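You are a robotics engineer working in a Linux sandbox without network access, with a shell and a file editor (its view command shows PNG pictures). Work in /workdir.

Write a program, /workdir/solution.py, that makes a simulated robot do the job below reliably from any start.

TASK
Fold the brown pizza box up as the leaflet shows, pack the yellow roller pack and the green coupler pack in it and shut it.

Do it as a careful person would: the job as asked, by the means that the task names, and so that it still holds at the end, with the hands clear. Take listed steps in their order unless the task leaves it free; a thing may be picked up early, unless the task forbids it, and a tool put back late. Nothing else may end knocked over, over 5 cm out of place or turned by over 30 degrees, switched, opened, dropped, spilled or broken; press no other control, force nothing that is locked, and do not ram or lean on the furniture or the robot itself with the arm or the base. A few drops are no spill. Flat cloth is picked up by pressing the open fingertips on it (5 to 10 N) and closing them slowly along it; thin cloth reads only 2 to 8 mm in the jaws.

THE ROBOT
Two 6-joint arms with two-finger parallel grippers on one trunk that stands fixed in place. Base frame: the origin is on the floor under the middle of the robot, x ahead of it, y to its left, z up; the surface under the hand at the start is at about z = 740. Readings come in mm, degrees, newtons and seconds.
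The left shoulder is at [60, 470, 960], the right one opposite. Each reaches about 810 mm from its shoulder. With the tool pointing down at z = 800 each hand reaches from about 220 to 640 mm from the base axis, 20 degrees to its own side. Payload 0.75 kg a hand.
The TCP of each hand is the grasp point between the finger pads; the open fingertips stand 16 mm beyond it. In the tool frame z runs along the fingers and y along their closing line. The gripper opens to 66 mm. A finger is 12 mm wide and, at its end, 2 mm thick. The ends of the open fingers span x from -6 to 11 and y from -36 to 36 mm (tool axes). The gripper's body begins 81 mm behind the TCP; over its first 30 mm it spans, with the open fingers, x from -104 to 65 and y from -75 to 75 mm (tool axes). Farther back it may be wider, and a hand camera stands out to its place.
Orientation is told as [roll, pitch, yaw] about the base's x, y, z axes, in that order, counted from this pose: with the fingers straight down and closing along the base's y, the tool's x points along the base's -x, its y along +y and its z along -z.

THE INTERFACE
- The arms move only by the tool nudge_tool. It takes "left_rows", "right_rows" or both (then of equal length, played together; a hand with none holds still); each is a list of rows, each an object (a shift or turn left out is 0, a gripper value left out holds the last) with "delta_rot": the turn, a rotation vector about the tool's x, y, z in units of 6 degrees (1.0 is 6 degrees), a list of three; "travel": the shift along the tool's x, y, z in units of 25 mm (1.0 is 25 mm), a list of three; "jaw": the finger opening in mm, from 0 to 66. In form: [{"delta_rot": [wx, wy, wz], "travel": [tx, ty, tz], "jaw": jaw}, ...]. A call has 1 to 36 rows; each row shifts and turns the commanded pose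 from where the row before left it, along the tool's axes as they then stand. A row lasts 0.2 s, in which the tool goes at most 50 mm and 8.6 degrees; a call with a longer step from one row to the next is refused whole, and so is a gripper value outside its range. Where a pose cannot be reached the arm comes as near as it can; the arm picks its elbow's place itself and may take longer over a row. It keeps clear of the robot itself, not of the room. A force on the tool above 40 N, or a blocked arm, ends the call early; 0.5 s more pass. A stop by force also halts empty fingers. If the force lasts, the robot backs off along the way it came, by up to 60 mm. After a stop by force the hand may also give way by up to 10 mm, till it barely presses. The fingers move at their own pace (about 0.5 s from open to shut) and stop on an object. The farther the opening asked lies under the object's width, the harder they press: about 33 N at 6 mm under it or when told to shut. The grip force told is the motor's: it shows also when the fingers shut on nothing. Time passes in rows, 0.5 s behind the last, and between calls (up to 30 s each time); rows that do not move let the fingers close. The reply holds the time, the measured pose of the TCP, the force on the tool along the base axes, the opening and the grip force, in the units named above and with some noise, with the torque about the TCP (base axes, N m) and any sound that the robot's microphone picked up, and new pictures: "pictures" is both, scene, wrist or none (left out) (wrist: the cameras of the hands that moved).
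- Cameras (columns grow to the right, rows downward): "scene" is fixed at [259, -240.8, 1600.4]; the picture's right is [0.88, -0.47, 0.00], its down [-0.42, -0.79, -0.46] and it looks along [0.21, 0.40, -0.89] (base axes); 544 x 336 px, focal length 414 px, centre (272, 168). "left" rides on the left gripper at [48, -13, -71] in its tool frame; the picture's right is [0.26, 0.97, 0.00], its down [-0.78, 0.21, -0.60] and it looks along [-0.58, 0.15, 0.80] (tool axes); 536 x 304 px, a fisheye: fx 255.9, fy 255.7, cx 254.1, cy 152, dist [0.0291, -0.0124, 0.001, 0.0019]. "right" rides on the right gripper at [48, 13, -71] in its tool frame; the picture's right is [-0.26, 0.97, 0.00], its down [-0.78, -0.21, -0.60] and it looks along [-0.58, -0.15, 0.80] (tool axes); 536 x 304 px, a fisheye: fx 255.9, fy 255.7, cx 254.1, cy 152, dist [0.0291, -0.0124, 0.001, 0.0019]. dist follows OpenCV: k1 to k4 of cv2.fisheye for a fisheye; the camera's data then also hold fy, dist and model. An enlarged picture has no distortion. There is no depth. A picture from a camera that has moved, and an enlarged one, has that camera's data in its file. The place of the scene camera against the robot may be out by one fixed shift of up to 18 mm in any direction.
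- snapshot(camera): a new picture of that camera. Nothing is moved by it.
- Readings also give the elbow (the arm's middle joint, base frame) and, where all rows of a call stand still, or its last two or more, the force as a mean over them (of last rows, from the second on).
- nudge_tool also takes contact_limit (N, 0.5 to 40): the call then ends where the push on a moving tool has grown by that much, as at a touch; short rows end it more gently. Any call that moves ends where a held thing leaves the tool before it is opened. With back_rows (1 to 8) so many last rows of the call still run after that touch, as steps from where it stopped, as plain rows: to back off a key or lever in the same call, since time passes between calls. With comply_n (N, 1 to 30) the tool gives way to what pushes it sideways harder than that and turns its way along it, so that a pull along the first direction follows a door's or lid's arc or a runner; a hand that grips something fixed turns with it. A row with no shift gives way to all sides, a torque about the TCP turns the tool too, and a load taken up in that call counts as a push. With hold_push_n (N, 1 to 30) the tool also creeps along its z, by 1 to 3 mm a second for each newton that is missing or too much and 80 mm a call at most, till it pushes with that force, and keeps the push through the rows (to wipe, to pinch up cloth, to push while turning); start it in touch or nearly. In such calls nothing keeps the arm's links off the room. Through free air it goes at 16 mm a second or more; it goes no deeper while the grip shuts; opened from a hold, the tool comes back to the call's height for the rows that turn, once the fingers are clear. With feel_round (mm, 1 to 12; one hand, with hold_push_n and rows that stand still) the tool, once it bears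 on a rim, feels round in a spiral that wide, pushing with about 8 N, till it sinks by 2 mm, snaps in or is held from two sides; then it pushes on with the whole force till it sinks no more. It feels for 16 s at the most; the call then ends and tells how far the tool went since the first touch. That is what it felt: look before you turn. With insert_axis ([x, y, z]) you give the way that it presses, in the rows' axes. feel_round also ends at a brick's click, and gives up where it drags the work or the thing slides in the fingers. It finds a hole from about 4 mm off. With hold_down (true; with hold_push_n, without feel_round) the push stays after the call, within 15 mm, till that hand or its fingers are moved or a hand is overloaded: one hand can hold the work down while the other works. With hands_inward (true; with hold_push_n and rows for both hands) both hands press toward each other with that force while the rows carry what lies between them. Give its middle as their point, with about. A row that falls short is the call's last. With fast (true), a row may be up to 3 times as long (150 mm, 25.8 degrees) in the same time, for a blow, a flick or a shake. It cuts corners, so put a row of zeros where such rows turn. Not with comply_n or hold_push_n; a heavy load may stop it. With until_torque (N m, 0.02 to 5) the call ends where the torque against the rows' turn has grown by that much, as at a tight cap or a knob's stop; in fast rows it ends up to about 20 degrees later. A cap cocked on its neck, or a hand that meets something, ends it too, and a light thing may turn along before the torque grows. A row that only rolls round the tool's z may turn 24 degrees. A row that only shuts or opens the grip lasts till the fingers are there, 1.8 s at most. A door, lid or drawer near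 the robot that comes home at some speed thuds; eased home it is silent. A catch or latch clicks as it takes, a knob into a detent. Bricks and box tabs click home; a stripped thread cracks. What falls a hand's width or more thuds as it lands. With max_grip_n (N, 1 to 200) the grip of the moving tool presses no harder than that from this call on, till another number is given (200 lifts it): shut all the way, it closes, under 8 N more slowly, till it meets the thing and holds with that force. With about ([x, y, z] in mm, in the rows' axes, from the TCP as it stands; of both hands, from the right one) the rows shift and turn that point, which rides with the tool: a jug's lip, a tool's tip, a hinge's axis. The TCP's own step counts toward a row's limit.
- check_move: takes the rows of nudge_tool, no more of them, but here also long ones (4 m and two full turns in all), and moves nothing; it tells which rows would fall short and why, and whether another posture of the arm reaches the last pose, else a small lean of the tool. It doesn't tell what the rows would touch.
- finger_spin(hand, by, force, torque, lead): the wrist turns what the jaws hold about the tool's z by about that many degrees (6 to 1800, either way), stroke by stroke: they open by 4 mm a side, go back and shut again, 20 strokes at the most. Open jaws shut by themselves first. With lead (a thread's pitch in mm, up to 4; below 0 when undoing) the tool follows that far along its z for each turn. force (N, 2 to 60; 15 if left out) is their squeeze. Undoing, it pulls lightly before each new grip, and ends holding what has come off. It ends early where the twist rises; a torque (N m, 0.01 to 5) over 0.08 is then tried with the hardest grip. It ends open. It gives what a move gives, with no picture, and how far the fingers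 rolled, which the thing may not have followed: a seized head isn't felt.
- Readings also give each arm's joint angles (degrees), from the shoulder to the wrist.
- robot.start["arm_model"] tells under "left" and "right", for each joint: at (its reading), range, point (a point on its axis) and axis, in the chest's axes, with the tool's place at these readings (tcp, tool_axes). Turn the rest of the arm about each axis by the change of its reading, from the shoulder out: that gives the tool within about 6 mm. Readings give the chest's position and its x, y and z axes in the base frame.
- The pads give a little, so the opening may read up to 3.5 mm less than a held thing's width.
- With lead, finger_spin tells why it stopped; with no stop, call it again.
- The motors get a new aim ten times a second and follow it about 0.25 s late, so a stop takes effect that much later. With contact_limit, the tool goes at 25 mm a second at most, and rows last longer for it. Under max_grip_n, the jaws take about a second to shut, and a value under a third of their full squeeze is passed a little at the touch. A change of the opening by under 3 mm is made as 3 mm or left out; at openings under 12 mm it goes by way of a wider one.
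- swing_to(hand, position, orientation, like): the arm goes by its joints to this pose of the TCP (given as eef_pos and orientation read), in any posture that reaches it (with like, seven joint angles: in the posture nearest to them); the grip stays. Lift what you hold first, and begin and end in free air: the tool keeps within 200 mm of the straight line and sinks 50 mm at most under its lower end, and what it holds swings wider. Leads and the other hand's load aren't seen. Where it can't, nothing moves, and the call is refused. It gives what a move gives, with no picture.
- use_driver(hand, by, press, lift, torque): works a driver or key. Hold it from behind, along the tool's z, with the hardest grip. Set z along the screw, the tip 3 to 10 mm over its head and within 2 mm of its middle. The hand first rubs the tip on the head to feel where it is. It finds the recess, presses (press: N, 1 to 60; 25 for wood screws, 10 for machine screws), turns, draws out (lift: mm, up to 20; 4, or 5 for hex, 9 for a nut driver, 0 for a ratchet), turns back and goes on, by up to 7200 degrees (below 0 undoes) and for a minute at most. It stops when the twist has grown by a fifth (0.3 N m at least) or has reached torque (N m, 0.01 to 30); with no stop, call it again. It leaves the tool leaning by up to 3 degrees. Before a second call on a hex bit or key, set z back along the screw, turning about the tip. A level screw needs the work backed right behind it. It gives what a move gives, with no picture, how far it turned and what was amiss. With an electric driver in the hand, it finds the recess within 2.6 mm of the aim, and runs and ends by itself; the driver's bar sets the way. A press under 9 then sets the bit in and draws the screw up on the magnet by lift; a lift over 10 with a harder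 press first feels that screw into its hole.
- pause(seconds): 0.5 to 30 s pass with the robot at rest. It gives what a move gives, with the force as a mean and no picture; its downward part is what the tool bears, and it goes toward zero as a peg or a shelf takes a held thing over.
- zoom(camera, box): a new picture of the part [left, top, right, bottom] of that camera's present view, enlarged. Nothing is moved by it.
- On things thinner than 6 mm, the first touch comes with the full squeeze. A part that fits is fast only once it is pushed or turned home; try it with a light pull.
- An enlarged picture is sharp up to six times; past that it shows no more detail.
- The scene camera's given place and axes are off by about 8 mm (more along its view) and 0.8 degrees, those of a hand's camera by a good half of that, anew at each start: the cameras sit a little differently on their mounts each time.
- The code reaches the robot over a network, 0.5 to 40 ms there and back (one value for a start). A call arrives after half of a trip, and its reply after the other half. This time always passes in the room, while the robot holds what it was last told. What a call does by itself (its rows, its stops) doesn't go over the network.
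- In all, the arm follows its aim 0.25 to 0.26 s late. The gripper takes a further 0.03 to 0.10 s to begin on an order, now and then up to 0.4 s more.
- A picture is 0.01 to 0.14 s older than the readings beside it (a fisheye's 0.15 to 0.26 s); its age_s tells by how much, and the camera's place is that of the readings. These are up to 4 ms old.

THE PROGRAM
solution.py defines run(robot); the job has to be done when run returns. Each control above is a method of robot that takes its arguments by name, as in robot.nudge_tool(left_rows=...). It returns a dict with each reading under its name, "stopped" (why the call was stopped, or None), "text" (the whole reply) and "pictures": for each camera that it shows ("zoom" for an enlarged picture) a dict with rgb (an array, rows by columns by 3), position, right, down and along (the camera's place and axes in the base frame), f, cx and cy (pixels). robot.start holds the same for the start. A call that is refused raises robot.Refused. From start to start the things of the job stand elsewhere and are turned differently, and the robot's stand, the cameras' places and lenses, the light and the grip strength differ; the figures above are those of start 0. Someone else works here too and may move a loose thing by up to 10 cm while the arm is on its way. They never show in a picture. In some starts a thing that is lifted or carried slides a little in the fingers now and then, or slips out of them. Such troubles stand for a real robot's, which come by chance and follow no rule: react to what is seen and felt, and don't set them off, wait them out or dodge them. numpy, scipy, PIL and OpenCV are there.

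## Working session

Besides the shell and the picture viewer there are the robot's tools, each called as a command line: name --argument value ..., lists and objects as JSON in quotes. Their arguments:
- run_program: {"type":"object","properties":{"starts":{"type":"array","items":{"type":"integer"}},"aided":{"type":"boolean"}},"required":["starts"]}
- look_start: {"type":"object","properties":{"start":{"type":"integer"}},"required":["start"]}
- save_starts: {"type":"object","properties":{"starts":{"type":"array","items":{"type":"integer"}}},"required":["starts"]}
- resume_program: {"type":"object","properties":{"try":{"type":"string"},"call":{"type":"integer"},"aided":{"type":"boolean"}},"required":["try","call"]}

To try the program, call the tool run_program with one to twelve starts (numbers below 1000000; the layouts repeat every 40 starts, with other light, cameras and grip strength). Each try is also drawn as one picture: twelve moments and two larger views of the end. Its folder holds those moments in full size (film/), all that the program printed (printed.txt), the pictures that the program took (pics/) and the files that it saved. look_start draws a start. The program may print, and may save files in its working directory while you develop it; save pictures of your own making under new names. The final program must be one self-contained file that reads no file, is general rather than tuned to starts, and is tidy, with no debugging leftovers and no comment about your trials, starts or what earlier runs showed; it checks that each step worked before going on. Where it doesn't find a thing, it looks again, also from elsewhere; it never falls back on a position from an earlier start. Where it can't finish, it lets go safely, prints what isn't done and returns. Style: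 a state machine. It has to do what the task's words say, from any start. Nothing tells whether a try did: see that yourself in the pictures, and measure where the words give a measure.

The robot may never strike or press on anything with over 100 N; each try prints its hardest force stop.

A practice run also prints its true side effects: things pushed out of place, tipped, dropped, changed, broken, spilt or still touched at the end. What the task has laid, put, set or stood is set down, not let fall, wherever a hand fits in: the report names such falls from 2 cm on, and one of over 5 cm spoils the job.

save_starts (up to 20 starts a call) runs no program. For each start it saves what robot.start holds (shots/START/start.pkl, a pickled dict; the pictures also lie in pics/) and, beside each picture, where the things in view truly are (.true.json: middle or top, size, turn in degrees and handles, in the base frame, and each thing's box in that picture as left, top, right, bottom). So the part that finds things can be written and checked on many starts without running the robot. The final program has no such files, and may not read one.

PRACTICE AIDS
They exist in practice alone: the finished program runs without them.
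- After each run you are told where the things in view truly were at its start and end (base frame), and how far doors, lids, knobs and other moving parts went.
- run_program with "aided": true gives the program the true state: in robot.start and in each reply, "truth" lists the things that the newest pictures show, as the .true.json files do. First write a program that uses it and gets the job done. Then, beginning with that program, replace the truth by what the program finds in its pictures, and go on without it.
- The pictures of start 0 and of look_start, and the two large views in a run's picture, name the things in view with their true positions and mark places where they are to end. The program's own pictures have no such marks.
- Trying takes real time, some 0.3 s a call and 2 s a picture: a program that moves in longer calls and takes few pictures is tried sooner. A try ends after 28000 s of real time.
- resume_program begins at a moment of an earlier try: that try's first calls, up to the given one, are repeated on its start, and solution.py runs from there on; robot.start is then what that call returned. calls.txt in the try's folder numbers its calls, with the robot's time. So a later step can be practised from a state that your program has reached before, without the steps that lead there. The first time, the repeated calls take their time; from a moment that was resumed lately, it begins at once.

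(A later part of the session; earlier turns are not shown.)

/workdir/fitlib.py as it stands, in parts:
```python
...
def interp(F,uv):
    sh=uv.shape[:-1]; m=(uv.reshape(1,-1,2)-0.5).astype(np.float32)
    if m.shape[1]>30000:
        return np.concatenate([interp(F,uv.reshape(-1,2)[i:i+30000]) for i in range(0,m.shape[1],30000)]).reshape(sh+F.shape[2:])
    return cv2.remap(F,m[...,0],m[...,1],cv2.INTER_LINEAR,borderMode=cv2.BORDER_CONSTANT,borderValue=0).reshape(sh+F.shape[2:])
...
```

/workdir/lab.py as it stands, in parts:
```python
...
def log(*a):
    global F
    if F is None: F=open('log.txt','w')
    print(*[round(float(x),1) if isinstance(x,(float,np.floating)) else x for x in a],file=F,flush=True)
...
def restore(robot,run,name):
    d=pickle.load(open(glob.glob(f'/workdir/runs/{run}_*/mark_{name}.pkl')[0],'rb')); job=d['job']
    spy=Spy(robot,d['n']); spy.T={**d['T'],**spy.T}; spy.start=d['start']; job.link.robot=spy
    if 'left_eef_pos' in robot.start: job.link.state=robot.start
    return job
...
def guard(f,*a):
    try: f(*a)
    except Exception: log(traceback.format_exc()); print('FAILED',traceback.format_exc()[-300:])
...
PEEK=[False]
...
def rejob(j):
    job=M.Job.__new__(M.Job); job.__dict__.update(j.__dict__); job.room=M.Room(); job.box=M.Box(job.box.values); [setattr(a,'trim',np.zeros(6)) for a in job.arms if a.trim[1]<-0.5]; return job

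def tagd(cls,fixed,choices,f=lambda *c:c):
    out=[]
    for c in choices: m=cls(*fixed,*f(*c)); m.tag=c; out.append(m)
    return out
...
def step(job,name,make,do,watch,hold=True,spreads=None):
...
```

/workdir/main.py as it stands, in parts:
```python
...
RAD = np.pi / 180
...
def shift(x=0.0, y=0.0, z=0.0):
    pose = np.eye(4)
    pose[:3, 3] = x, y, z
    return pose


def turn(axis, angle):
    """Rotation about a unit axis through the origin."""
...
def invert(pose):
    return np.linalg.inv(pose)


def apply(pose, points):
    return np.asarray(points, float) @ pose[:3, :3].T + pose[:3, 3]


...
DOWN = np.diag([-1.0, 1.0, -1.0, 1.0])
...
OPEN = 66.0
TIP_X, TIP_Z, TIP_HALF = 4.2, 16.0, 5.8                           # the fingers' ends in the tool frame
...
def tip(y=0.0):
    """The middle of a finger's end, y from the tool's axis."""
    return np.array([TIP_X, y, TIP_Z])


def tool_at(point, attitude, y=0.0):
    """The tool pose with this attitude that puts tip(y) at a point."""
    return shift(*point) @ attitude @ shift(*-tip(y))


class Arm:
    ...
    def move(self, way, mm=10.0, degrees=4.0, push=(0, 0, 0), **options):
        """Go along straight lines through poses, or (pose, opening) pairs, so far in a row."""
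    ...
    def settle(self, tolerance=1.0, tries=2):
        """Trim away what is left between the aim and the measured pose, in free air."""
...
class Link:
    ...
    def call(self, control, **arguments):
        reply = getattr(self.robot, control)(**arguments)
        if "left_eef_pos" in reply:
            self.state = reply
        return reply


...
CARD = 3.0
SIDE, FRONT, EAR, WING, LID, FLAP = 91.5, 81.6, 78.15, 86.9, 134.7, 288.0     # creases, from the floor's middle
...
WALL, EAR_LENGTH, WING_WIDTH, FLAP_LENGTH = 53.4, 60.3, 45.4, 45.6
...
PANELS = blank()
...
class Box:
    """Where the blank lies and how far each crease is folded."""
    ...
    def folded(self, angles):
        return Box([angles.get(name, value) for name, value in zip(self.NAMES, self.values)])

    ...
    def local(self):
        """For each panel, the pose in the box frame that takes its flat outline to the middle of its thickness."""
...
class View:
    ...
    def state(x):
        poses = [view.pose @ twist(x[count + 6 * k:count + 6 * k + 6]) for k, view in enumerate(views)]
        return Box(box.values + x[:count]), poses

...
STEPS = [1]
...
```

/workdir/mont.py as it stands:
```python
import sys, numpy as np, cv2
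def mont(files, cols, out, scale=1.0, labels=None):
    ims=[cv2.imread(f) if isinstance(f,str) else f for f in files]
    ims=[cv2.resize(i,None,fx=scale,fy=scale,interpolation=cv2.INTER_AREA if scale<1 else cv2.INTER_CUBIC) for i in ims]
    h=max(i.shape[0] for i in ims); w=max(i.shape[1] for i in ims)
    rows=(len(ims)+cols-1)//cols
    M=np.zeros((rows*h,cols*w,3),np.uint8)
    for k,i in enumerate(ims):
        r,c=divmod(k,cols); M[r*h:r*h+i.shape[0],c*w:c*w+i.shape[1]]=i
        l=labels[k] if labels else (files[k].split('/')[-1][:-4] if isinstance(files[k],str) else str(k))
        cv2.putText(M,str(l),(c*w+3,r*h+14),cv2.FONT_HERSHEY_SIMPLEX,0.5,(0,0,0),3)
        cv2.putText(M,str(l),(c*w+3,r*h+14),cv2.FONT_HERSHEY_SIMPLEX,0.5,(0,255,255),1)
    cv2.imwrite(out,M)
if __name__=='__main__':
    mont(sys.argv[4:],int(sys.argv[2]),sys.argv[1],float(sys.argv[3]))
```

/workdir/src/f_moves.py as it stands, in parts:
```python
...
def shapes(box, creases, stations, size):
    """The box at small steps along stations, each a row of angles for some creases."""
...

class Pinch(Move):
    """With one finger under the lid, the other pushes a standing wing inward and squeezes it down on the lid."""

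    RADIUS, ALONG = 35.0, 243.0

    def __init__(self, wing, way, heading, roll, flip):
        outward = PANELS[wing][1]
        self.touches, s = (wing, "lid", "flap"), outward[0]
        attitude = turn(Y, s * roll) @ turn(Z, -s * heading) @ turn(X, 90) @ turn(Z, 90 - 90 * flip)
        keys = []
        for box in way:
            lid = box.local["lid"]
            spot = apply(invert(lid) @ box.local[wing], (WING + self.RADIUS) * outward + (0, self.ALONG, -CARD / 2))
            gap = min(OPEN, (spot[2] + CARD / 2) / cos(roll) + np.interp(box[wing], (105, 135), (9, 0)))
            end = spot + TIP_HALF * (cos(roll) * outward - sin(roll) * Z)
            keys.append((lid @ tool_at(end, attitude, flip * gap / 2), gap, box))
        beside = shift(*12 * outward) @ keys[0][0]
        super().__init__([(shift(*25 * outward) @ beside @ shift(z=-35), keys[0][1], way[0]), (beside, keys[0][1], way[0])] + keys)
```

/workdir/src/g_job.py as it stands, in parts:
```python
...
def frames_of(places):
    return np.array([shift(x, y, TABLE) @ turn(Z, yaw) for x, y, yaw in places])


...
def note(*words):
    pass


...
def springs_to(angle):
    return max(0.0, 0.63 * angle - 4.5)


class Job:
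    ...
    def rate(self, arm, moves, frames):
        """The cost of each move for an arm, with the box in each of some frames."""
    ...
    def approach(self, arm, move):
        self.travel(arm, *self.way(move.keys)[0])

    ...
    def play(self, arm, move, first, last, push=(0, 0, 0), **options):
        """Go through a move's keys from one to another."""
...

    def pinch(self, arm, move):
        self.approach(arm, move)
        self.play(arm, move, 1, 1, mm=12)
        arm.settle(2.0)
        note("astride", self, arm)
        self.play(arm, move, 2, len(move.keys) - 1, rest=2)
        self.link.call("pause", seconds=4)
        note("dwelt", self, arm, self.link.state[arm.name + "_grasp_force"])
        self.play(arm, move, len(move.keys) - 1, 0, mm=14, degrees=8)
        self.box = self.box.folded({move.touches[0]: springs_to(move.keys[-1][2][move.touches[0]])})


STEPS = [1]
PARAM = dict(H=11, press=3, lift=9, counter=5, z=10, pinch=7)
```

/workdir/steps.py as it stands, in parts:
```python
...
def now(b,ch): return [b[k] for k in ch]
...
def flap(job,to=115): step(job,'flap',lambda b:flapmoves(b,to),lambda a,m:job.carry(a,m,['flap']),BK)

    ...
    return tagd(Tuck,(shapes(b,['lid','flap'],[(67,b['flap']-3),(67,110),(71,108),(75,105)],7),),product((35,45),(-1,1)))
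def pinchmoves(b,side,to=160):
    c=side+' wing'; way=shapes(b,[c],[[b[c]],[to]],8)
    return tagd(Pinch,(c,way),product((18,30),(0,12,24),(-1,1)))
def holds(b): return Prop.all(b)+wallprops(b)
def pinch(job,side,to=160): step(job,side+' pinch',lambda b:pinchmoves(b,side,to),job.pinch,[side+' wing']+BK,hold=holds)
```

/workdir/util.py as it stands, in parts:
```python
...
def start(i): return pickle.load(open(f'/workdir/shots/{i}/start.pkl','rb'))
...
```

```bash
cd /workdir; d=$(ls -d runs/* | tail -1); echo $d; cat $d/log.txt | cut -c1-170
```

```text
runs/060_start6
== lidlift t 672.4
plan 9.6 [343.7  64.7  -4.1] left (0, 28, 1, 0.6) crowd 0.0 hold [  0. -78.] 0
465 look [346.6  65.2  -3.6] err [ 2.4 -2.8  0. ] fit 96  | front=90 top=81 inner=98 FW=90 FFE=90 FBE=85 NW=90 NFE=90 NBE=85
  472 down e [ 2 -1  0] g 66 F 9 | back=0.0 lid=-0.0 flap=0.0
  474 edge e [0 2 0] g 66 F 14 | back=-0.0 lid=-0.0 flap=-0.0
  476 rock e [2 3 0] g 66 F 21 | back=0.4 lid=1.1 flap=-0.0
  478 yaw e [3 0 0] g 66 F 13 | back=0.3 lid=1.2 flap=-0.0
  480 up e [3 0 1] g 66 F 12 | back=1.2 lid=2.3 flap=-0.0
  482 insist e [3 0 3] g 66 F 10 [7, 6, 1] 0.0 | back=6.1 lid=7.9 flap=0.8
  484 insist e [2 0 1] g 66 F 6 [12, 10, 2] -2.4 | back=12 lid=12 flap=2.2
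  486 insist e [0 1 0] g 58 F 6 [20, 14, 3] -3.0 | back=19 lid=15 flap=2.9
  488 insist e [ 0  4 -1] g 49 F 6 [32, 14, 3] -2.6 | back=29 lid=16 flap=3.0
  490 insist e [0 3 3] g 40 F 6 [43, 14, 3] -1.5 | back=41 lid=17 flap=3.0
  492 insist e [0 3 0] g 32 F 9 [55, 15, 3] -1.3 | back=53 lid=17 flap=3.0
  494 insist e [0 2 0] g 32 F 11 [67, 15, 3] -0.5 | back=64 lid=17 flap=3.0
  496 insist e [-1  1  0] g 32 F 10 [78, 15, 3] 0.2 | back=77 lid=17 flap=3.0
  498 insist e [0 0 0] g 32 F 11 [90, 15, 3] 0.5 | back=90 lid=16 flap=2.9
  500 insist e [1 0 0] g 32 F 14 [90, 27, 3] 0.6 | back=90 lid=27 flap=2.9
  502 insist e [0 0 0] g 32 F 14 [90, 39, 3] 0.6 | back=90 lid=39 flap=2.9
  504 insist e [0 0 0] g 32 F 15 [90, 42, 3] 0.7 | back=90 lid=42 flap=2.9
  506 insist e [0 0 0] g 32 F 13 [90, 42, 3] 0.5 | back=90 lid=42 flap=2.9
  508 insist e [ 1 -1  0] g 32 F 15 [90, 42, 3] 0.3 | back=90 lid=42 flap=2.9
  510 insist e [ 1 -1  0] g 32 F 13 [90, 42, 3] -0.1 | back=90 lid=42 flap=2.9
  512 insist e [ 1 -1  0] g 32 F 2 [90, 42, 3] -0.5 | back=90 lid=42 flap=2.9
  514 insist e [ 1 -1  0] g 32 F 4 [90, 42, 3] -1.0 | back=90 lid=42 flap=2.9
523 look [345.3  70.5  -4.2] err [ 0.3 -1.5 -0.2] fit 141 back=43±0.9 lid=22±1.3 flap=3±4.2 | front=90 top=81 inner=98 back=44 lid=20 FW=90 FFE=90 FBE=87 NW=90 NFE=90 NBE
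MARK lidlift 523 t 755.2
== near wing t 755.2
plan 0.0 [345.3  70.5  -4.2] left (60, 1, -15) crowd 0.0 hold [  0. -78.] 0
530 look [345.2  70.8  -4.2] err [ 0.2 -1.6 -0.8] fit 117  | front=90 top=81 inner=98 back=44 lid=20 FW=90 FFE=90 FBE=87 NW=90 NFE=90 NBE=87
  534 play e [ 1 -1  1] g 60 F 5 [0, 20] | NWg=0.0 back=44 lid=20 flap=1.5
  537 gripped e [-1 -1  0] g 6 F 8 | NWg=19 back=48 lid=18 flap=1.3
  539 play e [ 0 -2  1] g 2 F 9 [125, 20] | NWg=123 back=30 lid=18 flap=1.3
  541 dwelt e [ 1 -2  1] g 2 F 7 | NWg=123 back=30 lid=18 flap=1.3
  543 play e [ 1 -2  0] g 2 F 11 [78, 20] | NWg=77 back=44 lid=19 flap=1.3 tilt=1
553 look [345.4  70.   -4.5] err [ 0.4 -2.  -0.5] fit 137 back=43±1.1 lid=18±1.4 flap=7±3.0 NWg=67±0.4 | front=90 top=81 inner=98 back=44 lid=19 FW=90 FFE=90 FBE=87 NW=90
MARK near_wing 553 t 812.8
== near pinch t 812.8
plan 24.3 [520.  110.   -4.5] left (30, 24, -1) crowd 6.9 hold [  0. -78.] 0
  562 slid e [ -5 -10  -1] g 66 F 26 [ 0. 25.  3.] 18.0 0.2 | NWg=70 back=38 lid=17 flap=1.3
  want [520.  110.   -4.5]
569 look [515.3 101.4  -3.9] err [ 1.3 -2.6  0.1] fit 75  | front=90 top=81 inner=98 back=38 lid=17 FW=90 FFE=90 FBE=86 NW=90 NWg=70 NFE=90 NBE=86
570 look [515.4 101.7  -3.9] err [ 1.4 -2.3  0.1] fit 74  | front=90 top=81 inner=98 back=38 lid=17 FW=90 FFE=90 FBE=86 NW=90 NWg=70 NFE=90 NBE=86
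plan 10.7 [515.4 101.7  -3.9] left (30, 24, -1) crowd 6.9 hold [  0. -78.] 0
577 look [515.8 102.6  -5.2] err [ 1.4 -1.6 -0.7] fit 87  | front=90 top=81 inner=98 back=38 lid=17 FW=90 FFE=90 FBE=86 NW=90 NWg=70 NFE=90 NBE=86
  580 play e [0 1 0] g 46 F 7 [70, 17, 1] | NWg=70 back=38 lid=17 flap=1.3
  581 astride e [0 1 0] g 46 F 7 | NWg=70 back=38 lid=17 flap=1.3
  583 play e [-1  0 -1] g 16 F 9 [160, 17, 1] | NWg=70 back=45 lid=20 flap=1.3
  585 dwelt e [ 0  0 -1] g 16 F 6 0.1 | NWg=70 back=45 lid=20 flap=1.3
  587 play e [ 0  0 -1] g 46 F 9 [70, 17, 1] | NWg=70 back=45 lid=20 flap=1.3
594 look [516.6 101.5  -5.2] err [ 1.6 -3.5 -0.2] fit 153 back=43±0.9 lid=20±1.3 flap=5±2.8 NWg=67±0.4 | front=90 top=81 inner=98 back=44 lid=20 FW=90 FFE=90 FBE=87 NW=90
MARK near_pinch 594 t 892.2
== far wing t 892.2
plan 18.8 [330.  210.   -5.2] left (30, 1, 0) crowd 0.0 hold [  0. -78.] 0
  603 slid e [-8  8  0] g 66 F 12 [ 0. 25.  3.] 18.0 0.8 | FWg=0.0 back=38 lid=18 flap=1.3
  want [330.  210.   -5.2]
610 look [334.9 218.1 -14.5] err [ 2.3 -0.8 -0.5] fit 88  | front=90 top=81 inner=98 back=38 lid=18 FW=90 FFE=90 FBE=86 NW=90 NWg=70 NFE=90 NBE=86
611 look [335.  217.9 -14.5] err [ 2.4 -1.  -0.5] fit 89  | front=90 top=81 inner=98 back=38 lid=18 FW=90 FFE=90 FBE=86 NW=90 NWg=70 NFE=90 NBE=86
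plan 9.3 [335.  217.9 -14.5] left (30, 1, 15) crowd 0.0 hold [  0. -78.] 0
618 look [335.  216.4 -14. ] err [ 2.2 -2.6 -0.2] fit 75  | front=90 top=81 inner=98 back=38 lid=18 FW=90 FFE=90 FBE=86 NW=90 NWg=70 NFE=90 NBE=86 tilt=1
  621 play e [1 2 1] g 60 F 17 [0, 18] | FWg=0.0 back=38 lid=18 flap=1.3 tilt=1
  625 gripped e [ 1 -3  1] g 7 F 13 | FWg=16 back=41 lid=19 flap=1.3 tilt=1
  627 play e [-2  0 -1] g 2 F 10 [125, 18] | FWg=124 back=52 lid=20 flap=0.2 tilt=2
  629 dwelt e [-2  0 -1] g 2 F 9 | FWg=124 back=51 lid=20 flap=0.0 tilt=2
  631 play e [-2 -2 -2] g 2 F 9 [78, 18] | FWg=77 back=40 lid=18 flap=0.0
640 look [333.9 219.5 -14.1] err [ 1.6 -1.8 -1.1] fit 139 back=41±0.9 lid=19±1.1 flap=-16±1.9 FWg=68±0.4 | front=90 top=81 inner=98 back=40 lid=18 FW=90 FWg=71 FFE=90 FBE
MARK far_wing 640 t 979.5
== far pinch t 979.5
plan 37.5 [270.  240.  -14.1] left (30, 0, 1) crowd 3.3 hold [  0. -78.] 0
  647 slid e [-5  6 -1] g 66 F 12 [ 0. 25.  3.] 0.0 0.1 | FWg=71 back=39 lid=18 flap=0.0
  want [270.  240.  -14.1]
653 look [281.7 243.6 -12. ] err [ 0.2 -0.3 -1.1] fit 89  | front=90 top=81 inner=98 back=39 lid=18 FW=90 FWg=71 FFE=90 FBE=86 NW=90 NWg=70 NFE=90 NBE=86
654 look [281.7 243.5 -12. ] err [ 0.2 -0.4 -1.1] fit 91  | front=90 top=81 inner=98 back=39 lid=18 FW=90 FWg=71 FFE=90 FBE=86 NW=90 NWg=70 NFE=90 NBE=86
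plan 30.0 [281.7 243.5 -12. ] left (18, 0, 1) crowd 14.7 hold [  0. -78.] 0
661 look [284.5 242.7 -11.7] err [ 3.1 -0.5 -0.7] fit 62  | front=90 top=81 inner=98 back=39 lid=18 FW=90 FWg=71 FFE=90 FBE=86 NW=90 NWg=70 NFE=90 NBE=86 tilt=3
  664 play e [0 2 1] g 43 F 12 [71, 18, 0] | FWg=71 back=39 lid=18 flap=0.0 tilt=3
  666 astride e [-1 -1  0] g 43 F 10 | FWg=71 back=39 lid=18 flap=0.0 tilt=3
  668 play e [2 0 1] g 15 F 11 [160, 18, 0] | FWg=80 back=43 lid=18 flap=0.0 tilt=3
  670 dwelt e [1 1 1] g 15 F 9 0.0 | FWg=80 back=43 lid=18 flap=0.0 tilt=3
  672 play e [ 0 -3 -1] g 43 F 11 [71, 18, 0] | FWg=71 back=45 lid=19 flap=0.0 tilt=3
679 look [279.2 251.3  -5.8] err [ 0.1 -1.1 -0.9] fit 101 back=46±1.1 lid=18±1.1 flap=-17±2.6 FWg=67±0.5 | front=90 top=81 inner=98 back=43 lid=19 FW=90 FWg=71 FFE=90 FBE
MARK far_pinch 679 t 1049.6
```

```bash
cd /workdir; d=runs/060_start6; python3 mont.py view/m.png 2 1.0 $d/pk581.png $d/pk583.png $d/pk666.png $d/pk668.png
```

```text
(no output)
```

View /workdir/view/m.png

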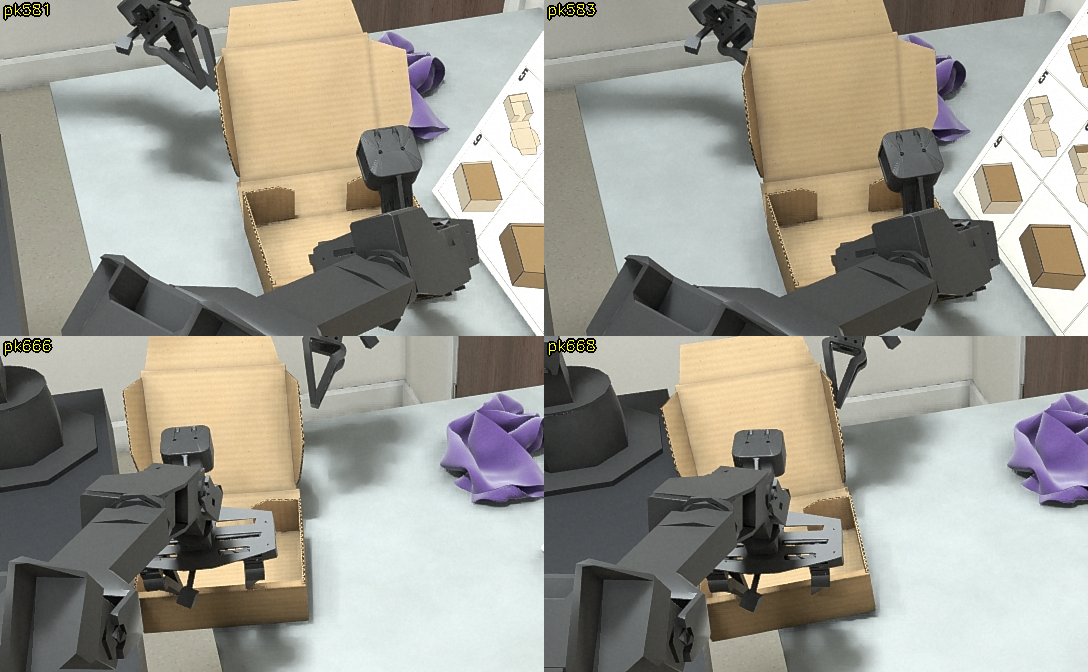

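```bash
cd /workdir; cat > t13.py <<'E'
from steps import *
b=Box().folded({'back':38,'lid':17,'near wing':70,'far wing':0})
m=[m for m in pinchmoves(b,'near') if m.tag==(30,24,-1)][0]
for pose,gap,bx in m.keys:
    P=invert(bx.local['lid'])@pose
    print(round(bx['near wing']),round(gap),apply(P,tip(gap/2)),apply(P,tip(-gap/2)),P[:3,2])
E
python3 t13.py
cat > solution.py <<'E'
import sys; sys.path.insert(0,'/workdir')
from steps import *
def run(robot): guard(body,robot)
def body(robot):
    r=robot.snapshot(camera='left'); cv2.imwrite('w.png',r['pictures']['left']['rgb'][...,::-1])
    log(robot.start['text'])
E
```

```text
70 46 [-139.8  273.3  -19.2] [-158.6  273.3   22.9] [ 0.5 -0.9  0.2]
70 46 [-98.8 243.  -12.1] [-117.6  243.    30. ] [ 0.5 -0.9  0.2]
70 46 [-86.8 243.  -12.1] [-105.6  243.    30. ] [ 0.5 -0.9  0.2]
78 48 [-81.8 243.  -12.1] [-101.2  243.    31.5] [ 0.5 -0.9  0.2]
85 49 [-76.9 243.  -12.1] [-96.7 243.   32.4] [ 0.5 -0.9  0.2]
92 49 [-72.2 243.  -12.1] [-92.2 243.   32.7] [ 0.5 -0.9  0.2]
100 49 [-67.8 243.  -12.1] [-87.6 243.   32.4] [ 0.5 -0.9  0.2]
108 47 [-64.  243.  -11.4] [-83.1 243.   31.5] [ 0.5 -0.9  0.2]
115 43 [-61.3 243.   -9.3] [-78.8 243.   30. ] [ 0.5 -0.9  0.2]
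122 39 [-59.  243.   -7.3] [-74.7 243.   28. ] [ 0.5 -0.9  0.2]
130 34 [-57.2 243.   -5.2] [-70.9 243.   25.4] [ 0.5 -0.9  0.2]
138 29 [-55.7 243.   -3.9] [-67.4 243.   22.4] [ 0.5 -0.9  0.2]
145 25 [-54.2 243.   -3.9] [-64.4 243.   18.9] [ 0.5 -0.9  0.2]
152 21 [-53.4 243.   -3.9] [-61.8 243.   15.1] [ 0.5 -0.9  0.2]
160 16 [-53.2 243.   -3.9] [-59.8 243.   11. ] [ 0.5 -0.9  0.2]
```

resume_program --try "060_start6" --call 581 --aided true

```text
start 6: the program ran to its end; ended at 866 s after 1 calls; force stops 0; side effects: spares box roll is still touched; picture: runs/061_start6/film.png
truly, at the start (base frame, mm): brown pizza box middle [380.0, 126.0, 741.0], turned -5.0 degrees; yellow roller pack middle [556.0, -203.0, 757.0], turned 99.0 degrees; brown pizza box inside top [381.0, 128.0, 743.0], turned -5.0 degrees; green coupler pack middle [447.0, -221.0, 757.0], turned 99.0 degrees; brown pizza box back wall middle [390.0, 234.0, 741.0], turned to -0.0 degrees (shut 90.0, open 0.0); brown pizza box left back ear middle [272.0, 244.0, 741.0], turned to 0.0 degrees (shut 90.0, open 0.0); brown pizza box left side middle [263.0, 136.0, 741.0], turned to -0.0 degrees (shut 90.0, open 0.0); brown pizza box right back ear middle [507.0, 224.0, 741.0], turned to 0.0 degrees (shut 90.0, open 0.0); brown pizza box right side middle [498.0, 117.0, 741.0], turned to 0.0 degrees (shut 90.0, open 0.0); brown pizza box lid middle [398.0, 337.0, 741.0], turned to 0.0 degrees (shut 90.0, open 0.0); brown pizza box front wall middle [371.0, 19.0, 741.0], turned to -0.0 degrees (shut 90.0, open 0.0); brown pizza box left lid wing middle [291.0, 349.0, 741.0], turned to 0.0 degrees (shut 90.0, open 0.0); brown pizza box left front ear middle [254.0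, 29.0, 741.0], turned to -0.0 degrees (shut 90.0, open 0.0); brown pizza box right lid wing middle [506.0, 331.0, 741.0], turned to 0.0 degrees (shut 90.0, open 0.0); brown pizza box wall top middle [369.0, -11.0, 741.0], turned to -0.0 degrees (shut 90.0, open 0.0); brown pizza box right front ear middle [489.0, 9.0, 741.0], turned to -0.0 degrees (shut 90.0, open 0.0)
truly, at the end (base frame, mm): brown pizza box middle [514.0, 104.0, 742.0], turned -4.0 degrees; yellow roller pack middle [556.0, -203.0, 757.0], turned 99.0 degrees; green coupler pack middle [447.0, -221.0, 757.0], turned 99.0 degrees; brown pizza box wall top middle [508.0, 26.0, 795.0], turned to 80.9 degrees (shut 90.0, open 0.0); brown pizza box inner wall middle [508.0, 30.0, 769.0], turned to 98.2 degrees (shut 90.0, open 0.0); brown pizza box front wall middle [508.0, 22.0, 768.0], turned to 89.5 degrees (shut 90.0, open 0.0); brown pizza box left lid wing middle [433.0, 265.0, 851.0], turned to 70.2 degrees (shut 90.0, open 0.0); brown pizza box lid flap middle [532.0, 327.0, 918.0], turned to 1.3 degrees (shut 90.0, open 0.0); brown pizza box lid middle [527.0, 271.0, 837.0], turned to 17.0 degrees (shut 90.0, open 0.0); brown pizza box right side middle [606.0, 97.0, 768.0], turned to 90.0 degrees (shut 90.0, open 0.0); brown pizza box left side middle [423.0, 111.0, 768.0], turned to 89.8 degrees (shut 90.0, open 0.0); brown pizza box left back ear middle [458.0, 189.0, 768.0], turned to 85.9 degrees (shut 90.0, open 0.0); brown pizza box right back ear middle [583.0, 179.0, 768.0], turned to 86.2 degrees (shut 90.0, open 0.0); brown pizza box back wall middle [522.0, 206.0, 758.0], turned to 37.9 degrees (shut 90.0, open 0.0); brown pizza box right lid wing middle [635.0, 265.0, 840.0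], turned to 0.0 degrees (shut 90.0, open 0.0); small plywood board middle [502.0, -212.0, 744.0], turned 99.0 degrees
truly, parts that move: brown pizza box back wall turns from 90 (shut) to 0 (open) degrees: -0 at the start, -0 to 90.5 on the way, 37.9 at the end; brown pizza box left back ear turns from 90 (shut) to 0 (open) degrees: 0 at the start, 0 to 90 on the way, 85.9 at the end; brown pizza box left side turns from 90 (shut) to 0 (open) degrees: -0 at the start, -0 to 90.2 on the way, 89.8 at the end; brown pizza box right back ear turns from 90 (shut) to 0 (open) degrees: 0 at the start, 0 to 90 on the way, 86.2 at the end; brown pizza box right side turns from 90 (shut) to 0 (open) degrees: 0 at the start, 0 to 90.2 on the way, 90 at the end; brown pizza box lid turns from 90 (shut) to 0 (open) degrees: 0 at the start, 0 to 42.2 on the way, 17 at the end; brown pizza box front wall turns from 90 (shut) to 0 (open) degrees: -0 at the start, -0 to 90.5 on the way, 89.5 at the end; brown pizza box left lid wing turns from 90 (shut) to 0 (open) degrees: 0 at the start, 0 to 123.3 on the way, 70.2 at the end
```

```bash
cd /workdir; d=runs/061_start6; python3 mont.py view/m.png 1 1.8 $d/w.png; cat $d/log.txt | head -30
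```

```text
1.91 times; it has an f, cx and cy of its own
```

View /workdir/view/m.png

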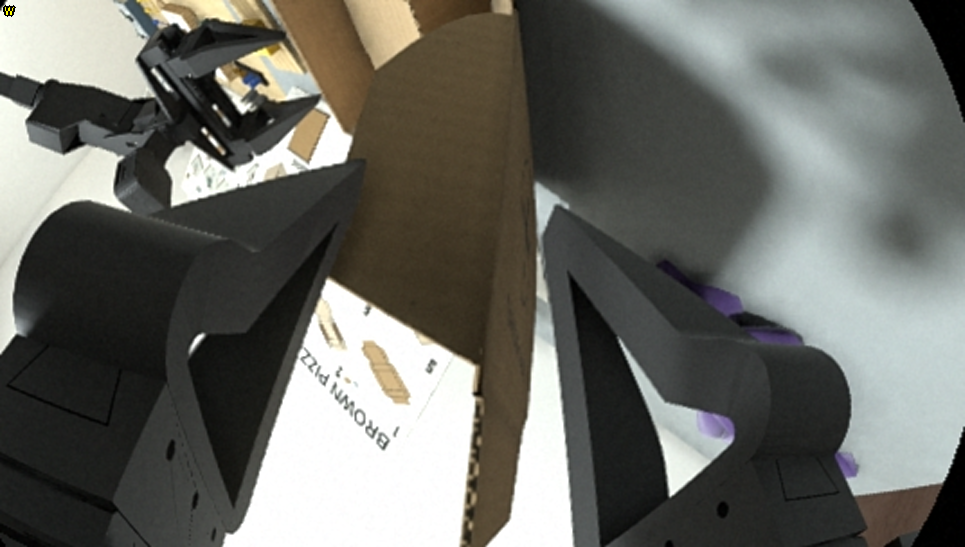

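```bash
cd /workdir; python3 - <<'E'
s=open('src/f_moves.py').read()
s=s[:s.index('class Pinch(Move):')]
s+='''class Squeeze(Move):
    """One fingertip takes the lid down and pins it on the table; the other, closing, presses a standing wing flat."""

    INSET, DEPTH = 41.0, 20.0

    def __init__(self, wing, down, over, along, lean, flip):
        outward = PANELS[wing][1]
        self.touches, self.flip, self.pinned = (wing, "lid"), flip, len(down) + 1
        heading = np.arctan2(-outward[0], outward[1]) / RAD + 90 * (1 - flip)
        pin = (WING - self.INSET) * outward + (0, along, CARD / 2)

        def key(box, roll, gap, away=0.0):
            attitude = turn(np.cross(outward, Z), roll) @ turn(outward, lean) @ turn(Z, heading) @ DOWN
            normal = box.local["lid"][:3, 2]
            point = apply(box.local["lid"], pin + away * outward / 3) + normal * away
            return tool_at(point + normal * TIP_HALF * abs(normal @ attitude[:3, 0]), attitude, -flip * gap / 2), gap, box

        keys = [key(box, np.interp(box["back"] + box["lid"], (0, 25), (8, 0)), OPEN) for box in down]
        for box in over:
            edge, face = (apply(box.local[wing], (WING + WING_WIDTH - depth) * outward + (0, along, -CARD / 2))
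                          - apply(box.local["lid"], pin) for depth in (0, self.DEPTH))
            gap = np.sqrt(max(1.0, edge @ edge - self.DEPTH ** 2))
            roll = (np.arctan2(edge[2], edge @ outward) - np.arctan2(self.DEPTH, gap)) / RAD
            if box[wing] > 90 + roll:
                gap, roll = np.linalg.norm(face), np.arctan2(face[2], face @ outward) / RAD
            if gap < OPEN:
                keys.append(key(box, roll, gap))
        near = key(down[0], 0, OPEN, 14)
        super().__init__([(shift(z=65) @ shift(y=-20) @ near[0], OPEN, down[0]), near] + keys)
'''
open('src/f_moves.py','w').write(s)
s=open('src/g_job.py').read()
a=s.index('    def pinch(self'); b=s.index('STEPS = [1]')
s=s[:a]+'''    def squeeze(self, arm, move):
        last, at = len(move.keys) - 1, -move.flip * OPEN / 3
        self.approach(arm, move)
        self.play(arm, move, 1, 1, mm=12)
        arm.settle(2.0)
        self.play(arm, move, 2, move.pinned, push=-2 * Z, at=at, mm=12)
        self.play(arm, move, move.pinned, move.pinned, push=-12 * Z, at=at, rest=2)
        self.play(arm, move, move.pinned + 1, last, push=-17 * Z, at=at, rest=2, degrees=3)
        self.link.call("pause", seconds=4)
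        note("dwelt", self, arm, self.link.state[arm.name + "_grasp_force"])
        self.play(arm, move, last, move.pinned, push=-12 * Z, at=at, degrees=6)
        self.play(arm, move, move.pinned, 0, mm=14)
        self.box = self.box.folded({move.touches[0]: springs_to(move.keys[-1][2][move.touches[0]])})


'''+s[b:]
open('src/g_job.py','w').write(s)
s=open('steps.py').read()
a=s.index('def pinchmoves'); b=s.index('def holds')
s=s[:a]+s[b:s.index('def pinch(')]+'''def squeezemoves(b,side,to=162):
    c=side+' wing'; down=shapes(b,['back','lid'],[now(b,['back','lid']),(0,max(0,b['lid']-10)),(0,0)],5); over=shapes(down[-1],[c],[[70],[to]],7)
    return tagd(Squeeze,(c,down,over),product((215,240),(0,-15,15),(-1,1)))
def squeeze(job,side,to=162): step(job,side+' squeeze',lambda b:squeezemoves(b,side,to),job.squeeze,[side+' wing']+BK,hold=holds)
'''
open('steps.py','w').write(s)
E
cat > t13.py <<'E'
from steps import *
import pickle,glob
job=rejob(pickle.load(open(glob.glob('runs/060_*/mark_far_wing.pkl')[0],'rb'))['job'])
print(job.box.values)
for flapset in (0,70):
  for side in ('near','far'):
    b=job.box.folded({'flap':flapset})
    ms=squeezemoves(b,side)
    print(side,flapset,[(m.tag,round(m.crowding,0)) for m in ms if m.tag[2]==1])
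    pl=[(x,y,yaw) for yaw in (-25,0,25) for y in (0,100,200) for x in (300,380,460)]
    print(job.rate(job.arms[0],ms,frames_of(pl)).min(axis=1).round().reshape(3,9))
m=ms[0]
for pose,gap,bx in m.keys: print(round(bx['back']),round(bx['lid']),round(bx['far wing']),round(gap),apply(pose,tip(gap/2)),apply(pose,tip(-gap/2)),pose[:3,2])
E
python3 t13.py
```

```text
[333.9 219.5 -14.1  89.5  81.   98.2  39.8  17.7   0.   90.   70.8  89.6  86.4  89.8  70.1  89.6  86.1]
near 0 [((215, 0, 1), 0.0), ((215, -15, 1), 0.0), ((215, 15, 1), inf), ((240, 0, 1), 0.0), ((240, -15, 1), 0.0), ((240, 15, 1), np.float64(9.0))]
[[ 0.  0. inf  0.  0. inf  0.  0.  0.]
 [inf  0.  0. inf  0.  0. inf  0.  0.]
 [inf inf  0. inf inf  0. inf inf  0.]]
far 0 [((215, 0, 1), np.float64(14.0)), ((215, -15, 1), inf), ((215, 15, 1), 0.0), ((240, 0, 1), np.float64(14.0)), ((240, -15, 1), inf), ((240, 15, 1), 0.0)]
[[11. inf inf 10. 13. inf 13. 10. inf]
 [ 0. 16. inf  0.  0. 17. 11.  7.  7.]
 [inf  0. 14. inf  0.  0. inf  1.  0.]]
near 70 [((215, 0, 1), inf), ((215, -15, 1), 0.0), ((215, 15, 1), inf), ((240, 0, 1), inf), ((240, -15, 1), np.float64(17.0)), ((240, 15, 1), inf)]
[[ 0.  4. inf  0.  0. inf  1.  0.  0.]
 [inf  6.  0. inf  0.  0. inf  0.  0.]
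 [inf inf 11. inf inf 11. inf inf 11.]]
far 70 [((215, 0, 1), inf), ((215, -15, 1), inf), ((215, 15, 1), inf), ((240, 0, 1), inf), ((240, -15, 1), inf), ((240, 15, 1), np.float64(11.0))]
[[22. inf inf 23. 26. inf inf inf inf]
 [11. 27. inf 12. 11. 28. 26. 20. 20.]
 [inf 11. 44. inf 11. 11. inf 17. 11.]]
40 18 71 66 [ 50.6 128.3 179.2] [116.6 128.3 179.2] [ 0.  0. -1.]
40 18 71 66 [ 50.6 148.3 114.2] [116.6 148.3 114.2] [ 0.  0. -1.]
40 18 71 66 [ 45.9 160.2 106.6] [111.9 160.2 106.6] [ 0.  0. -1.]
36 17 71 66 [ 45.9 168.7 100. ] [111.9 168.7 100. ] [ 0.  0. -1.]
32 16 71 66 [ 45.9 176.7  92.7] [111.9 176.7  92.7] [ 0.  0. -1.]
28 15 71 66 [ 45.9 184.   84.6] [111.9 184.   84.6] [ 0.  0. -1.]
24 14 71 66 [ 45.9 190.7  76. ] [111.9 190.7  76. ] [ 0.  0. -1.]
20 13 71 66 [ 45.9 196.7  66.7] [111.9 196.7  66.7] [ 0.  0. -1.]
16 12 71 66 [ 45.9 201.9  57. ] [111.9 201.9  57. ] [ 0.  0. -1.]
12 11 71 66 [ 45.9 206.2  46.8] [111.9 206.2  47.7] [ 0.  0. -1.]
8 10 71 66 [ 45.9 209.7  36.3] [111.8 209.7  39. ] [ 0.  0. -1.]
4 9 71 66 [ 45.9 212.3  25.5] [111.7 212.3  30.1] [ 0.1  0.  -1. ]
0 8 71 66 [ 45.9 214.   14.5] [111.6 214.   20.9] [ 0.1  0.  -1. ]
0 4 71 66 [ 45.9 214.7   8.8] [111.4 214.7  16.6] [ 0.1  0.  -1. ]
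0 0 71 66 [ 45.9 215.    3. ] [111.3 215.   12.2] [ 0.1  0.  -1. ]
0 0 77 65 [ 45.9 215.    3. ] [106.2 215.   26.7] [ 0.4  0.  -0.9]
0 0 83 61 [ 45.9 215.    3. ] [102.  215.   28.1] [ 0.4  0.  -0.9]
0 0 90 58 [ 45.9 215.    3. ] [ 97.6 215.   29. ] [ 0.4  0.  -0.9]
0 0 96 54 [ 45.9 215.    3. ] [ 93.2 215.   29.3] [ 0.5  0.  -0.9]
0 0 103 50 [ 45.9 215.    3. ] [ 88.7 215.   29. ] [ 0.5  0.  -0.9]
0 0 109 46 [ 45.9 215.    3. ] [ 84.2 215.   28.1] [ 0.5  0.  -0.8]
0 0 116 41 [ 45.9 215.    3. ] [ 79.8 215.   26.5] [ 0.6  0.  -0.8]
0 0 123 36 [ 45.9 215.    3. ] [ 75.4 215.   24.4] [ 0.6  0.  -0.8]
0 0 129 32 [ 45.9 215.    3. ] [ 72.  215.   22.1] [ 0.6  0.  -0.8]
0 0 136 29 [ 45.9 215.    3. ] [ 69.8 215.   20.3] [ 0.6  0.  -0.8]
0 0 142 27 [ 45.9 215.    3. ] [ 67.7 215.   18.2] [ 0.6  0.  -0.8]
0 0 149 24 [ 45.9 215.    3. ] [ 65.9 215.   15.9] [ 0.5  0.  -0.8]
0 0 155 21 [ 45.9 215.    3. ] [ 64.4 215.   13.4] [ 0.5  0.  -0.9]
0 0 162 19 [ 45.9 215.    3. ] [ 63.2 215.   10.8] [ 0.4  0.  -0.9]
```

```bash
cd /workdir; cat > solution.py <<'E'
import sys; sys.path.insert(0,'/workdir')
from steps import *
def run(robot): guard(body,robot)
def body(robot):
    job=rejob(restore(robot,'060','far_wing')); PEEK[0]=True; spy=job.link.robot
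    M.STEPS[0]=3
    squeeze(job,'far'); squeeze(job,'near')
    M.STEPS[0]=1
    flap(job,115)
E
```

```text
(no output)
```

resume_program --try "060_start6" --call 640 --aided true

```text
start 6: the program ran to its end; ended at 1105 s after 90 calls; force stops 0; side effects: none; picture: runs/062_start6/film.png
truly, at the start (base frame, mm): brown pizza box middle [380.0, 126.0, 741.0], turned -5.0 degrees; yellow roller pack middle [556.0, -203.0, 757.0], turned 99.0 degrees; brown pizza box inside top [381.0, 128.0, 743.0], turned -5.0 degrees; green coupler pack middle [447.0, -221.0, 757.0], turned 99.0 degrees; brown pizza box back wall middle [390.0, 234.0, 741.0], turned to -0.0 degrees (shut 90.0, open 0.0); brown pizza box left back ear middle [272.0, 244.0, 741.0], turned to 0.0 degrees (shut 90.0, open 0.0); brown pizza box left side middle [263.0, 136.0, 741.0], turned to -0.0 degrees (shut 90.0, open 0.0); brown pizza box right back ear middle [507.0, 224.0, 741.0], turned to 0.0 degrees (shut 90.0, open 0.0); brown pizza box right side middle [498.0, 117.0, 741.0], turned to 0.0 degrees (shut 90.0, open 0.0); brown pizza box lid middle [398.0, 337.0, 741.0], turned to 0.0 degrees (shut 90.0, open 0.0); brown pizza box front wall middle [371.0, 19.0, 741.0], turned to -0.0 degrees (shut 90.0, open 0.0); brown pizza box left lid wing middle [291.0, 349.0, 741.0], turned to 0.0 degrees (shut 90.0, open 0.0); brown pizza box left front ear middle [254.0, 29.0, 741.0], turned to -0.0 degrees (shut 90.0, open 0.0); brown pizza box right lid wing middle [506.0, 331.0, 741.0], turned to 0.0 degrees (shut 90.0, open 0.0); brown pizza box wall top middle [369.0, -11.0, 741.0], turned to -0.0 degrees (shut 90.0, open 0.0); brown pizza box right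 front ear middle [489.0, 9.0, 741.0], turned to -0.0 degrees (shut 90.0, open 0.0)
truly, at the end (base frame, mm): brown pizza box middle [334.0, 225.0, 741.0], turned -14.0 degrees; yellow roller pack middle [556.0, -203.0, 757.0], turned 99.0 degrees; brown pizza box inside top [334.0, 226.0, 743.0], turned -14.0 degrees; green coupler pack middle [447.0, -221.0, 757.0], turned 99.0 degrees; brown pizza box left lid wing middle [302.0, 450.0, 771.0], turned to 97.5 degrees (shut 90.0, open 0.0); brown pizza box lid flap middle [407.0, 525.0, 762.0], turned to 0.1 degrees (shut 90.0, open 0.0); brown pizza box lid middle [383.0, 430.0, 750.0], turned to 6.5 degrees (shut 90.0, open 0.0); brown pizza box left back ear middle [292.0, 318.0, 768.0], turned to 84.7 degrees (shut 90.0, open 0.0); brown pizza box right lid wing middle [467.0, 410.0, 771.0], turned to 92.9 degrees (shut 90.0, open 0.0); brown pizza box back wall middle [359.0, 330.0, 742.0], turned to 0.1 degrees (shut 90.0, open 0.0)
truly, parts that move: brown pizza box back wall turns from 90 (shut) to 0 (open) degrees: -0 at the start, -4.2 to 51.5 on the way, 0.1 at the end; brown pizza box left back ear turns from 90 (shut) to 0 (open) degrees: 0 at the start, 0 to 87.1 on the way, 84.7 at the end; brown pizza box left side turns from 90 (shut) to 0 (open) degrees: -0 at the start, -0 to 89.8 on the way, 89.7 at the end; brown pizza box right back ear turns from 90 (shut) to 0 (open) degrees: 0 at the start, 0 to 87.3 on the way, 85.2 at the end; brown pizza box right side turns from 90 (shut) to 0 (open) degrees: 0 at the start, 0 to 90 on the way, 90 at the end; brown pizza box lid turns from 90 (shut) to 0 (open) degrees: 0 at the start, 0 to 20.4 on the way, 6.5 at the end; brown pizza box front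 wall turns from 90 (shut) to 0 (open) degrees: -0 at the start, -0 to 89.6 on the way, 89.5 at the end; brown pizza box left lid wing turns from 90 (shut) to 0 (open) degrees: 0 at the start, 0 to 166.2 on the way, 97.5 at the end
FAILED f hold else [],patience=10*k)
                        ~~~~~~~~^^^^^^^^^^^^^^^^^^^^^^^^^^^^^^^^^^^^^^^^^^^^^^^^^^^^^^^^^^^^^^^^^^^^^^^^^^^^^^^^^^^^^^^^^^^^^^^^^^^^^^^^
  File "/workdir/main.py", line 1301, in plan
    raise Failure("the hands cannot reach it")
main.Failure: the hands cannot reach it
```

```bash
cd /workdir; d=$(ls -d runs/* | tail -1); echo $d; cat $d/log.txt | sed 's/front=90 top=81 inner=98//' | cut -c1-170
```

```text
runs/062_start6
== far squeeze t 979.5
plan 16.7 [333.9 219.5 -14.1] left (240, -15, -1) crowd 9.2 hold [  0. -78.] 0
647 look [335.1 219.8 -14.3] err [ 3.1 -1.6 -0.7] fit 78  |  back=40 lid=18 FW=90 FWg=71 FFE=90 FBE=86 NW=90 NWg=70 NFE=90 NBE=86 tilt=2
  650 play e [1 1 1] g 66 F 4 [71, 18] | FWg=71 back=40 lid=18 flap=0.0 tilt=2
  652 play e [ 1  0 -1] g 66 F 4 [71, 14] | FWg=71 back=21 lid=14 flap=0.0 tilt=1
  654 play e [ 1 -1 -1] g 66 F 4 [71, 10] | FWg=71 back=3.0 lid=14 flap=0.0 tilt=1
  656 play e [ 0  0 -1] g 66 F 7 [71, 0] | FWg=71 back=-3.5 lid=2.7 flap=0.0 tilt=1
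  658 play e [ 0  0 -1] g 66 F 20 [71, 0] | FWg=71 back=-4.2 lid=3.2 flap=0.1 tilt=1
  660 play e [ 1 -1  0] g 49 F 16 [103, 0] | FWg=99 back=-4.2 lid=3.1 flap=0.1 tilt=1
  662 play e [ 2 -1  1] g 31 F 27 [136, 0] | FWg=127 back=-4.2 lid=3.2 flap=0.1 tilt=1
  664 play e [ 1 -1  0] g 18 F 17 [162, 0] | FWg=159 back=-4.0 lid=3.0 flap=0.1 tilt=1
  666 dwelt e [ 1 -1  0] g 18 F 17 0.1 | FWg=159 back=-4.0 lid=3.0 flap=0.1 tilt=1
  668 play e [1 0 0] g 29 F 16 [136, 0] | FWg=132 back=-4.0 lid=3.0 flap=0.1 tilt=1
  670 play e [ 0 -1  0] g 49 F 11 [103, 0] | FWg=98 back=-3.8 lid=2.9 flap=0.1 tilt=1
  672 play e [ 0  1 -1] g 64 F 19 [71, 0] | FWg=93 back=-3.7 lid=2.8 flap=0.1 tilt=1
  674 play e [ 0 -1  1] g 64 F 6 [71, 10] | FWg=93 back=-2.3 lid=6.8 flap=0.1 tilt=1
  676 play e [-1  0  0] g 64 F 6 [71, 15] | FWg=93 back=-2.1 lid=6.8 flap=0.1 tilt=1
  678 play e [ 0 -2  1] g 64 F 5 [71, 18] | FWg=93 back=-1.8 lid=6.8 flap=0.1
685 look [334.1 220.7 -14. ] err [ 0.8 -2.  -1. ] fit 125 back=-0±3.0 lid=7±4.4 flap=-0±2.3 FWg=108±1.3 |  lid=7.1 FW=90 FWg=93 FFE=90 FBE=85 NW=90 NWg=70 NFE=90 NBE=85
MARK far_squeeze 685 t 1041.7
== near squeeze t 1041.7
plan 1.7 [334.1 220.7 -14. ] left (240, 15, -1) crowd 0.0 hold [  0. -78.] 0
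692 look [335.4 220.8 -14.5] err [ 2.4 -1.6 -1. ] fit 57  |  lid=7.1 FW=90 FWg=93 FFE=90 FBE=85 NW=90 NWg=70 NFE=90 NBE=85 tilt=2
  695 play e [ 0  0 -1] g 64 F 7 [70, 7] | NWg=70 back=0.1 lid=7.1 flap=0.1 tilt=1
  697 play e [ 1  2 -1] g 64 F 7 [70, 4] | NWg=70 back=-2.9 lid=5.8 flap=0.1 tilt=1
  699 play e [ 1  2 -1] g 64 F 7 [70, 0] | NWg=70 back=-2.9 lid=2.5 flap=0.1 tilt=1
  701 play e [ 1  2 -1] g 64 F 6 [70, 0] | NWg=70 back=-2.9 lid=2.4 flap=0.1 tilt=1
  703 play e [ 2  2 -1] g 64 F 13 [70, 0] | NWg=70 back=-3.1 lid=2.3 flap=0.1 tilt=1
  705 play e [ 1  2 -1] g 50 F 33 [103, 0] | NWg=105 back=-4.1 lid=3.1 flap=0.1 tilt=1
  707 play e [ 2  3 -2] g 26 F 36 [136, 0] | NWg=148 back=-4.1 lid=3.0 flap=0.1 tilt=1
  709 play e [ 2  2 -1] g 17 F 10 [162, 0] | NWg=166 back=-3.6 lid=2.7 flap=0.1 tilt=1
  711 dwelt e [ 2  2 -1] g 17 F 9 0.0 | NWg=166 back=-3.6 lid=2.7 flap=0.1 tilt=1
  713 play e [ 2  2 -1] g 27 F 24 [136, 0] | NWg=146 back=-3.7 lid=2.7 flap=0.1 tilt=1
  715 play e [ 3  2 -2] g 48 F 7 [103, 0] | NWg=108 back=-3.2 lid=2.4 flap=0.1 tilt=1
  717 play e [ 0  1 -2] g 65 F 8 [70, 0] | NWg=98 back=-2.3 lid=1.7 flap=0.1 tilt=1
  719 play e [1 2 1] g 65 F 7 [70, 0] | NWg=98 back=-2.0 lid=3.3 flap=0.1 tilt=1
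  721 play e [2 1 1] g 65 F 8 [70, 7] | NWg=98 back=-1.8 lid=6.0 flap=0.1
  723 play e [1 1 3] g 65 F 6 [70, 7] | NWg=98 back=-1.6 lid=6.0 flap=0.1
730 look [335.4 222.6 -14.3] err [ 1.8 -2.3 -0.3] fit 95 back=11±1.7 lid=-9±2.2 flap=4±1.3 NWg=98±30.0 |  lid=6.5 FW=90 FWg=93 FFE=90 FBE=85 NW=90 NWg=98 NFE=90 NBE=85
MARK near_squeeze 730 t 1104.7
== flap t 1104.7
plan inf
Traceback (most recent call last):
  File "/workdir/lab.py", line 59, in guard
    try: f(*a)
         ~^^^^
  File "solution.py", line 9, in body
    flap(job,115)
    ~~~~^^^^^^^^^
  File "/workdir/steps.py", line 28, in flap
    def flap(job,to=115): step(job,'flap',lambda b:flapmoves(b,to),lambda a,m:job.carry(a,m,['flap']),BK)
                          ~~~~^^^^^^^^^^^^^^^^^^^^^^^^^^^^^^^^^^^^^^^^^^^^^^^^^^^^^^^^^^^^^^^^^^^^^^^^^^^
  File "/workdir/lab.py", line 92, in step
    place,arm,work,prop=job.plan(make(job.box),(hold(job.box) if callable(hold) else M.Prop.all(job.box)) if hold else [],patience=10*k)
                        ~~~~~~~~^^^^^^^^^^^^^^^^^^^^^^^^^^^^^^^^^^^^^^^^^^^^^^^^^^^^^^^^^^^^^^^^^^^^^^^^^^^^^^^^^^^^^^^^^^^^^^^^^^^^^^^^
  File "/workdir/main.py", line 1301, in plan
    raise Failure("the hands cannot reach it")
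main.Failure: the hands cannot reach it
```

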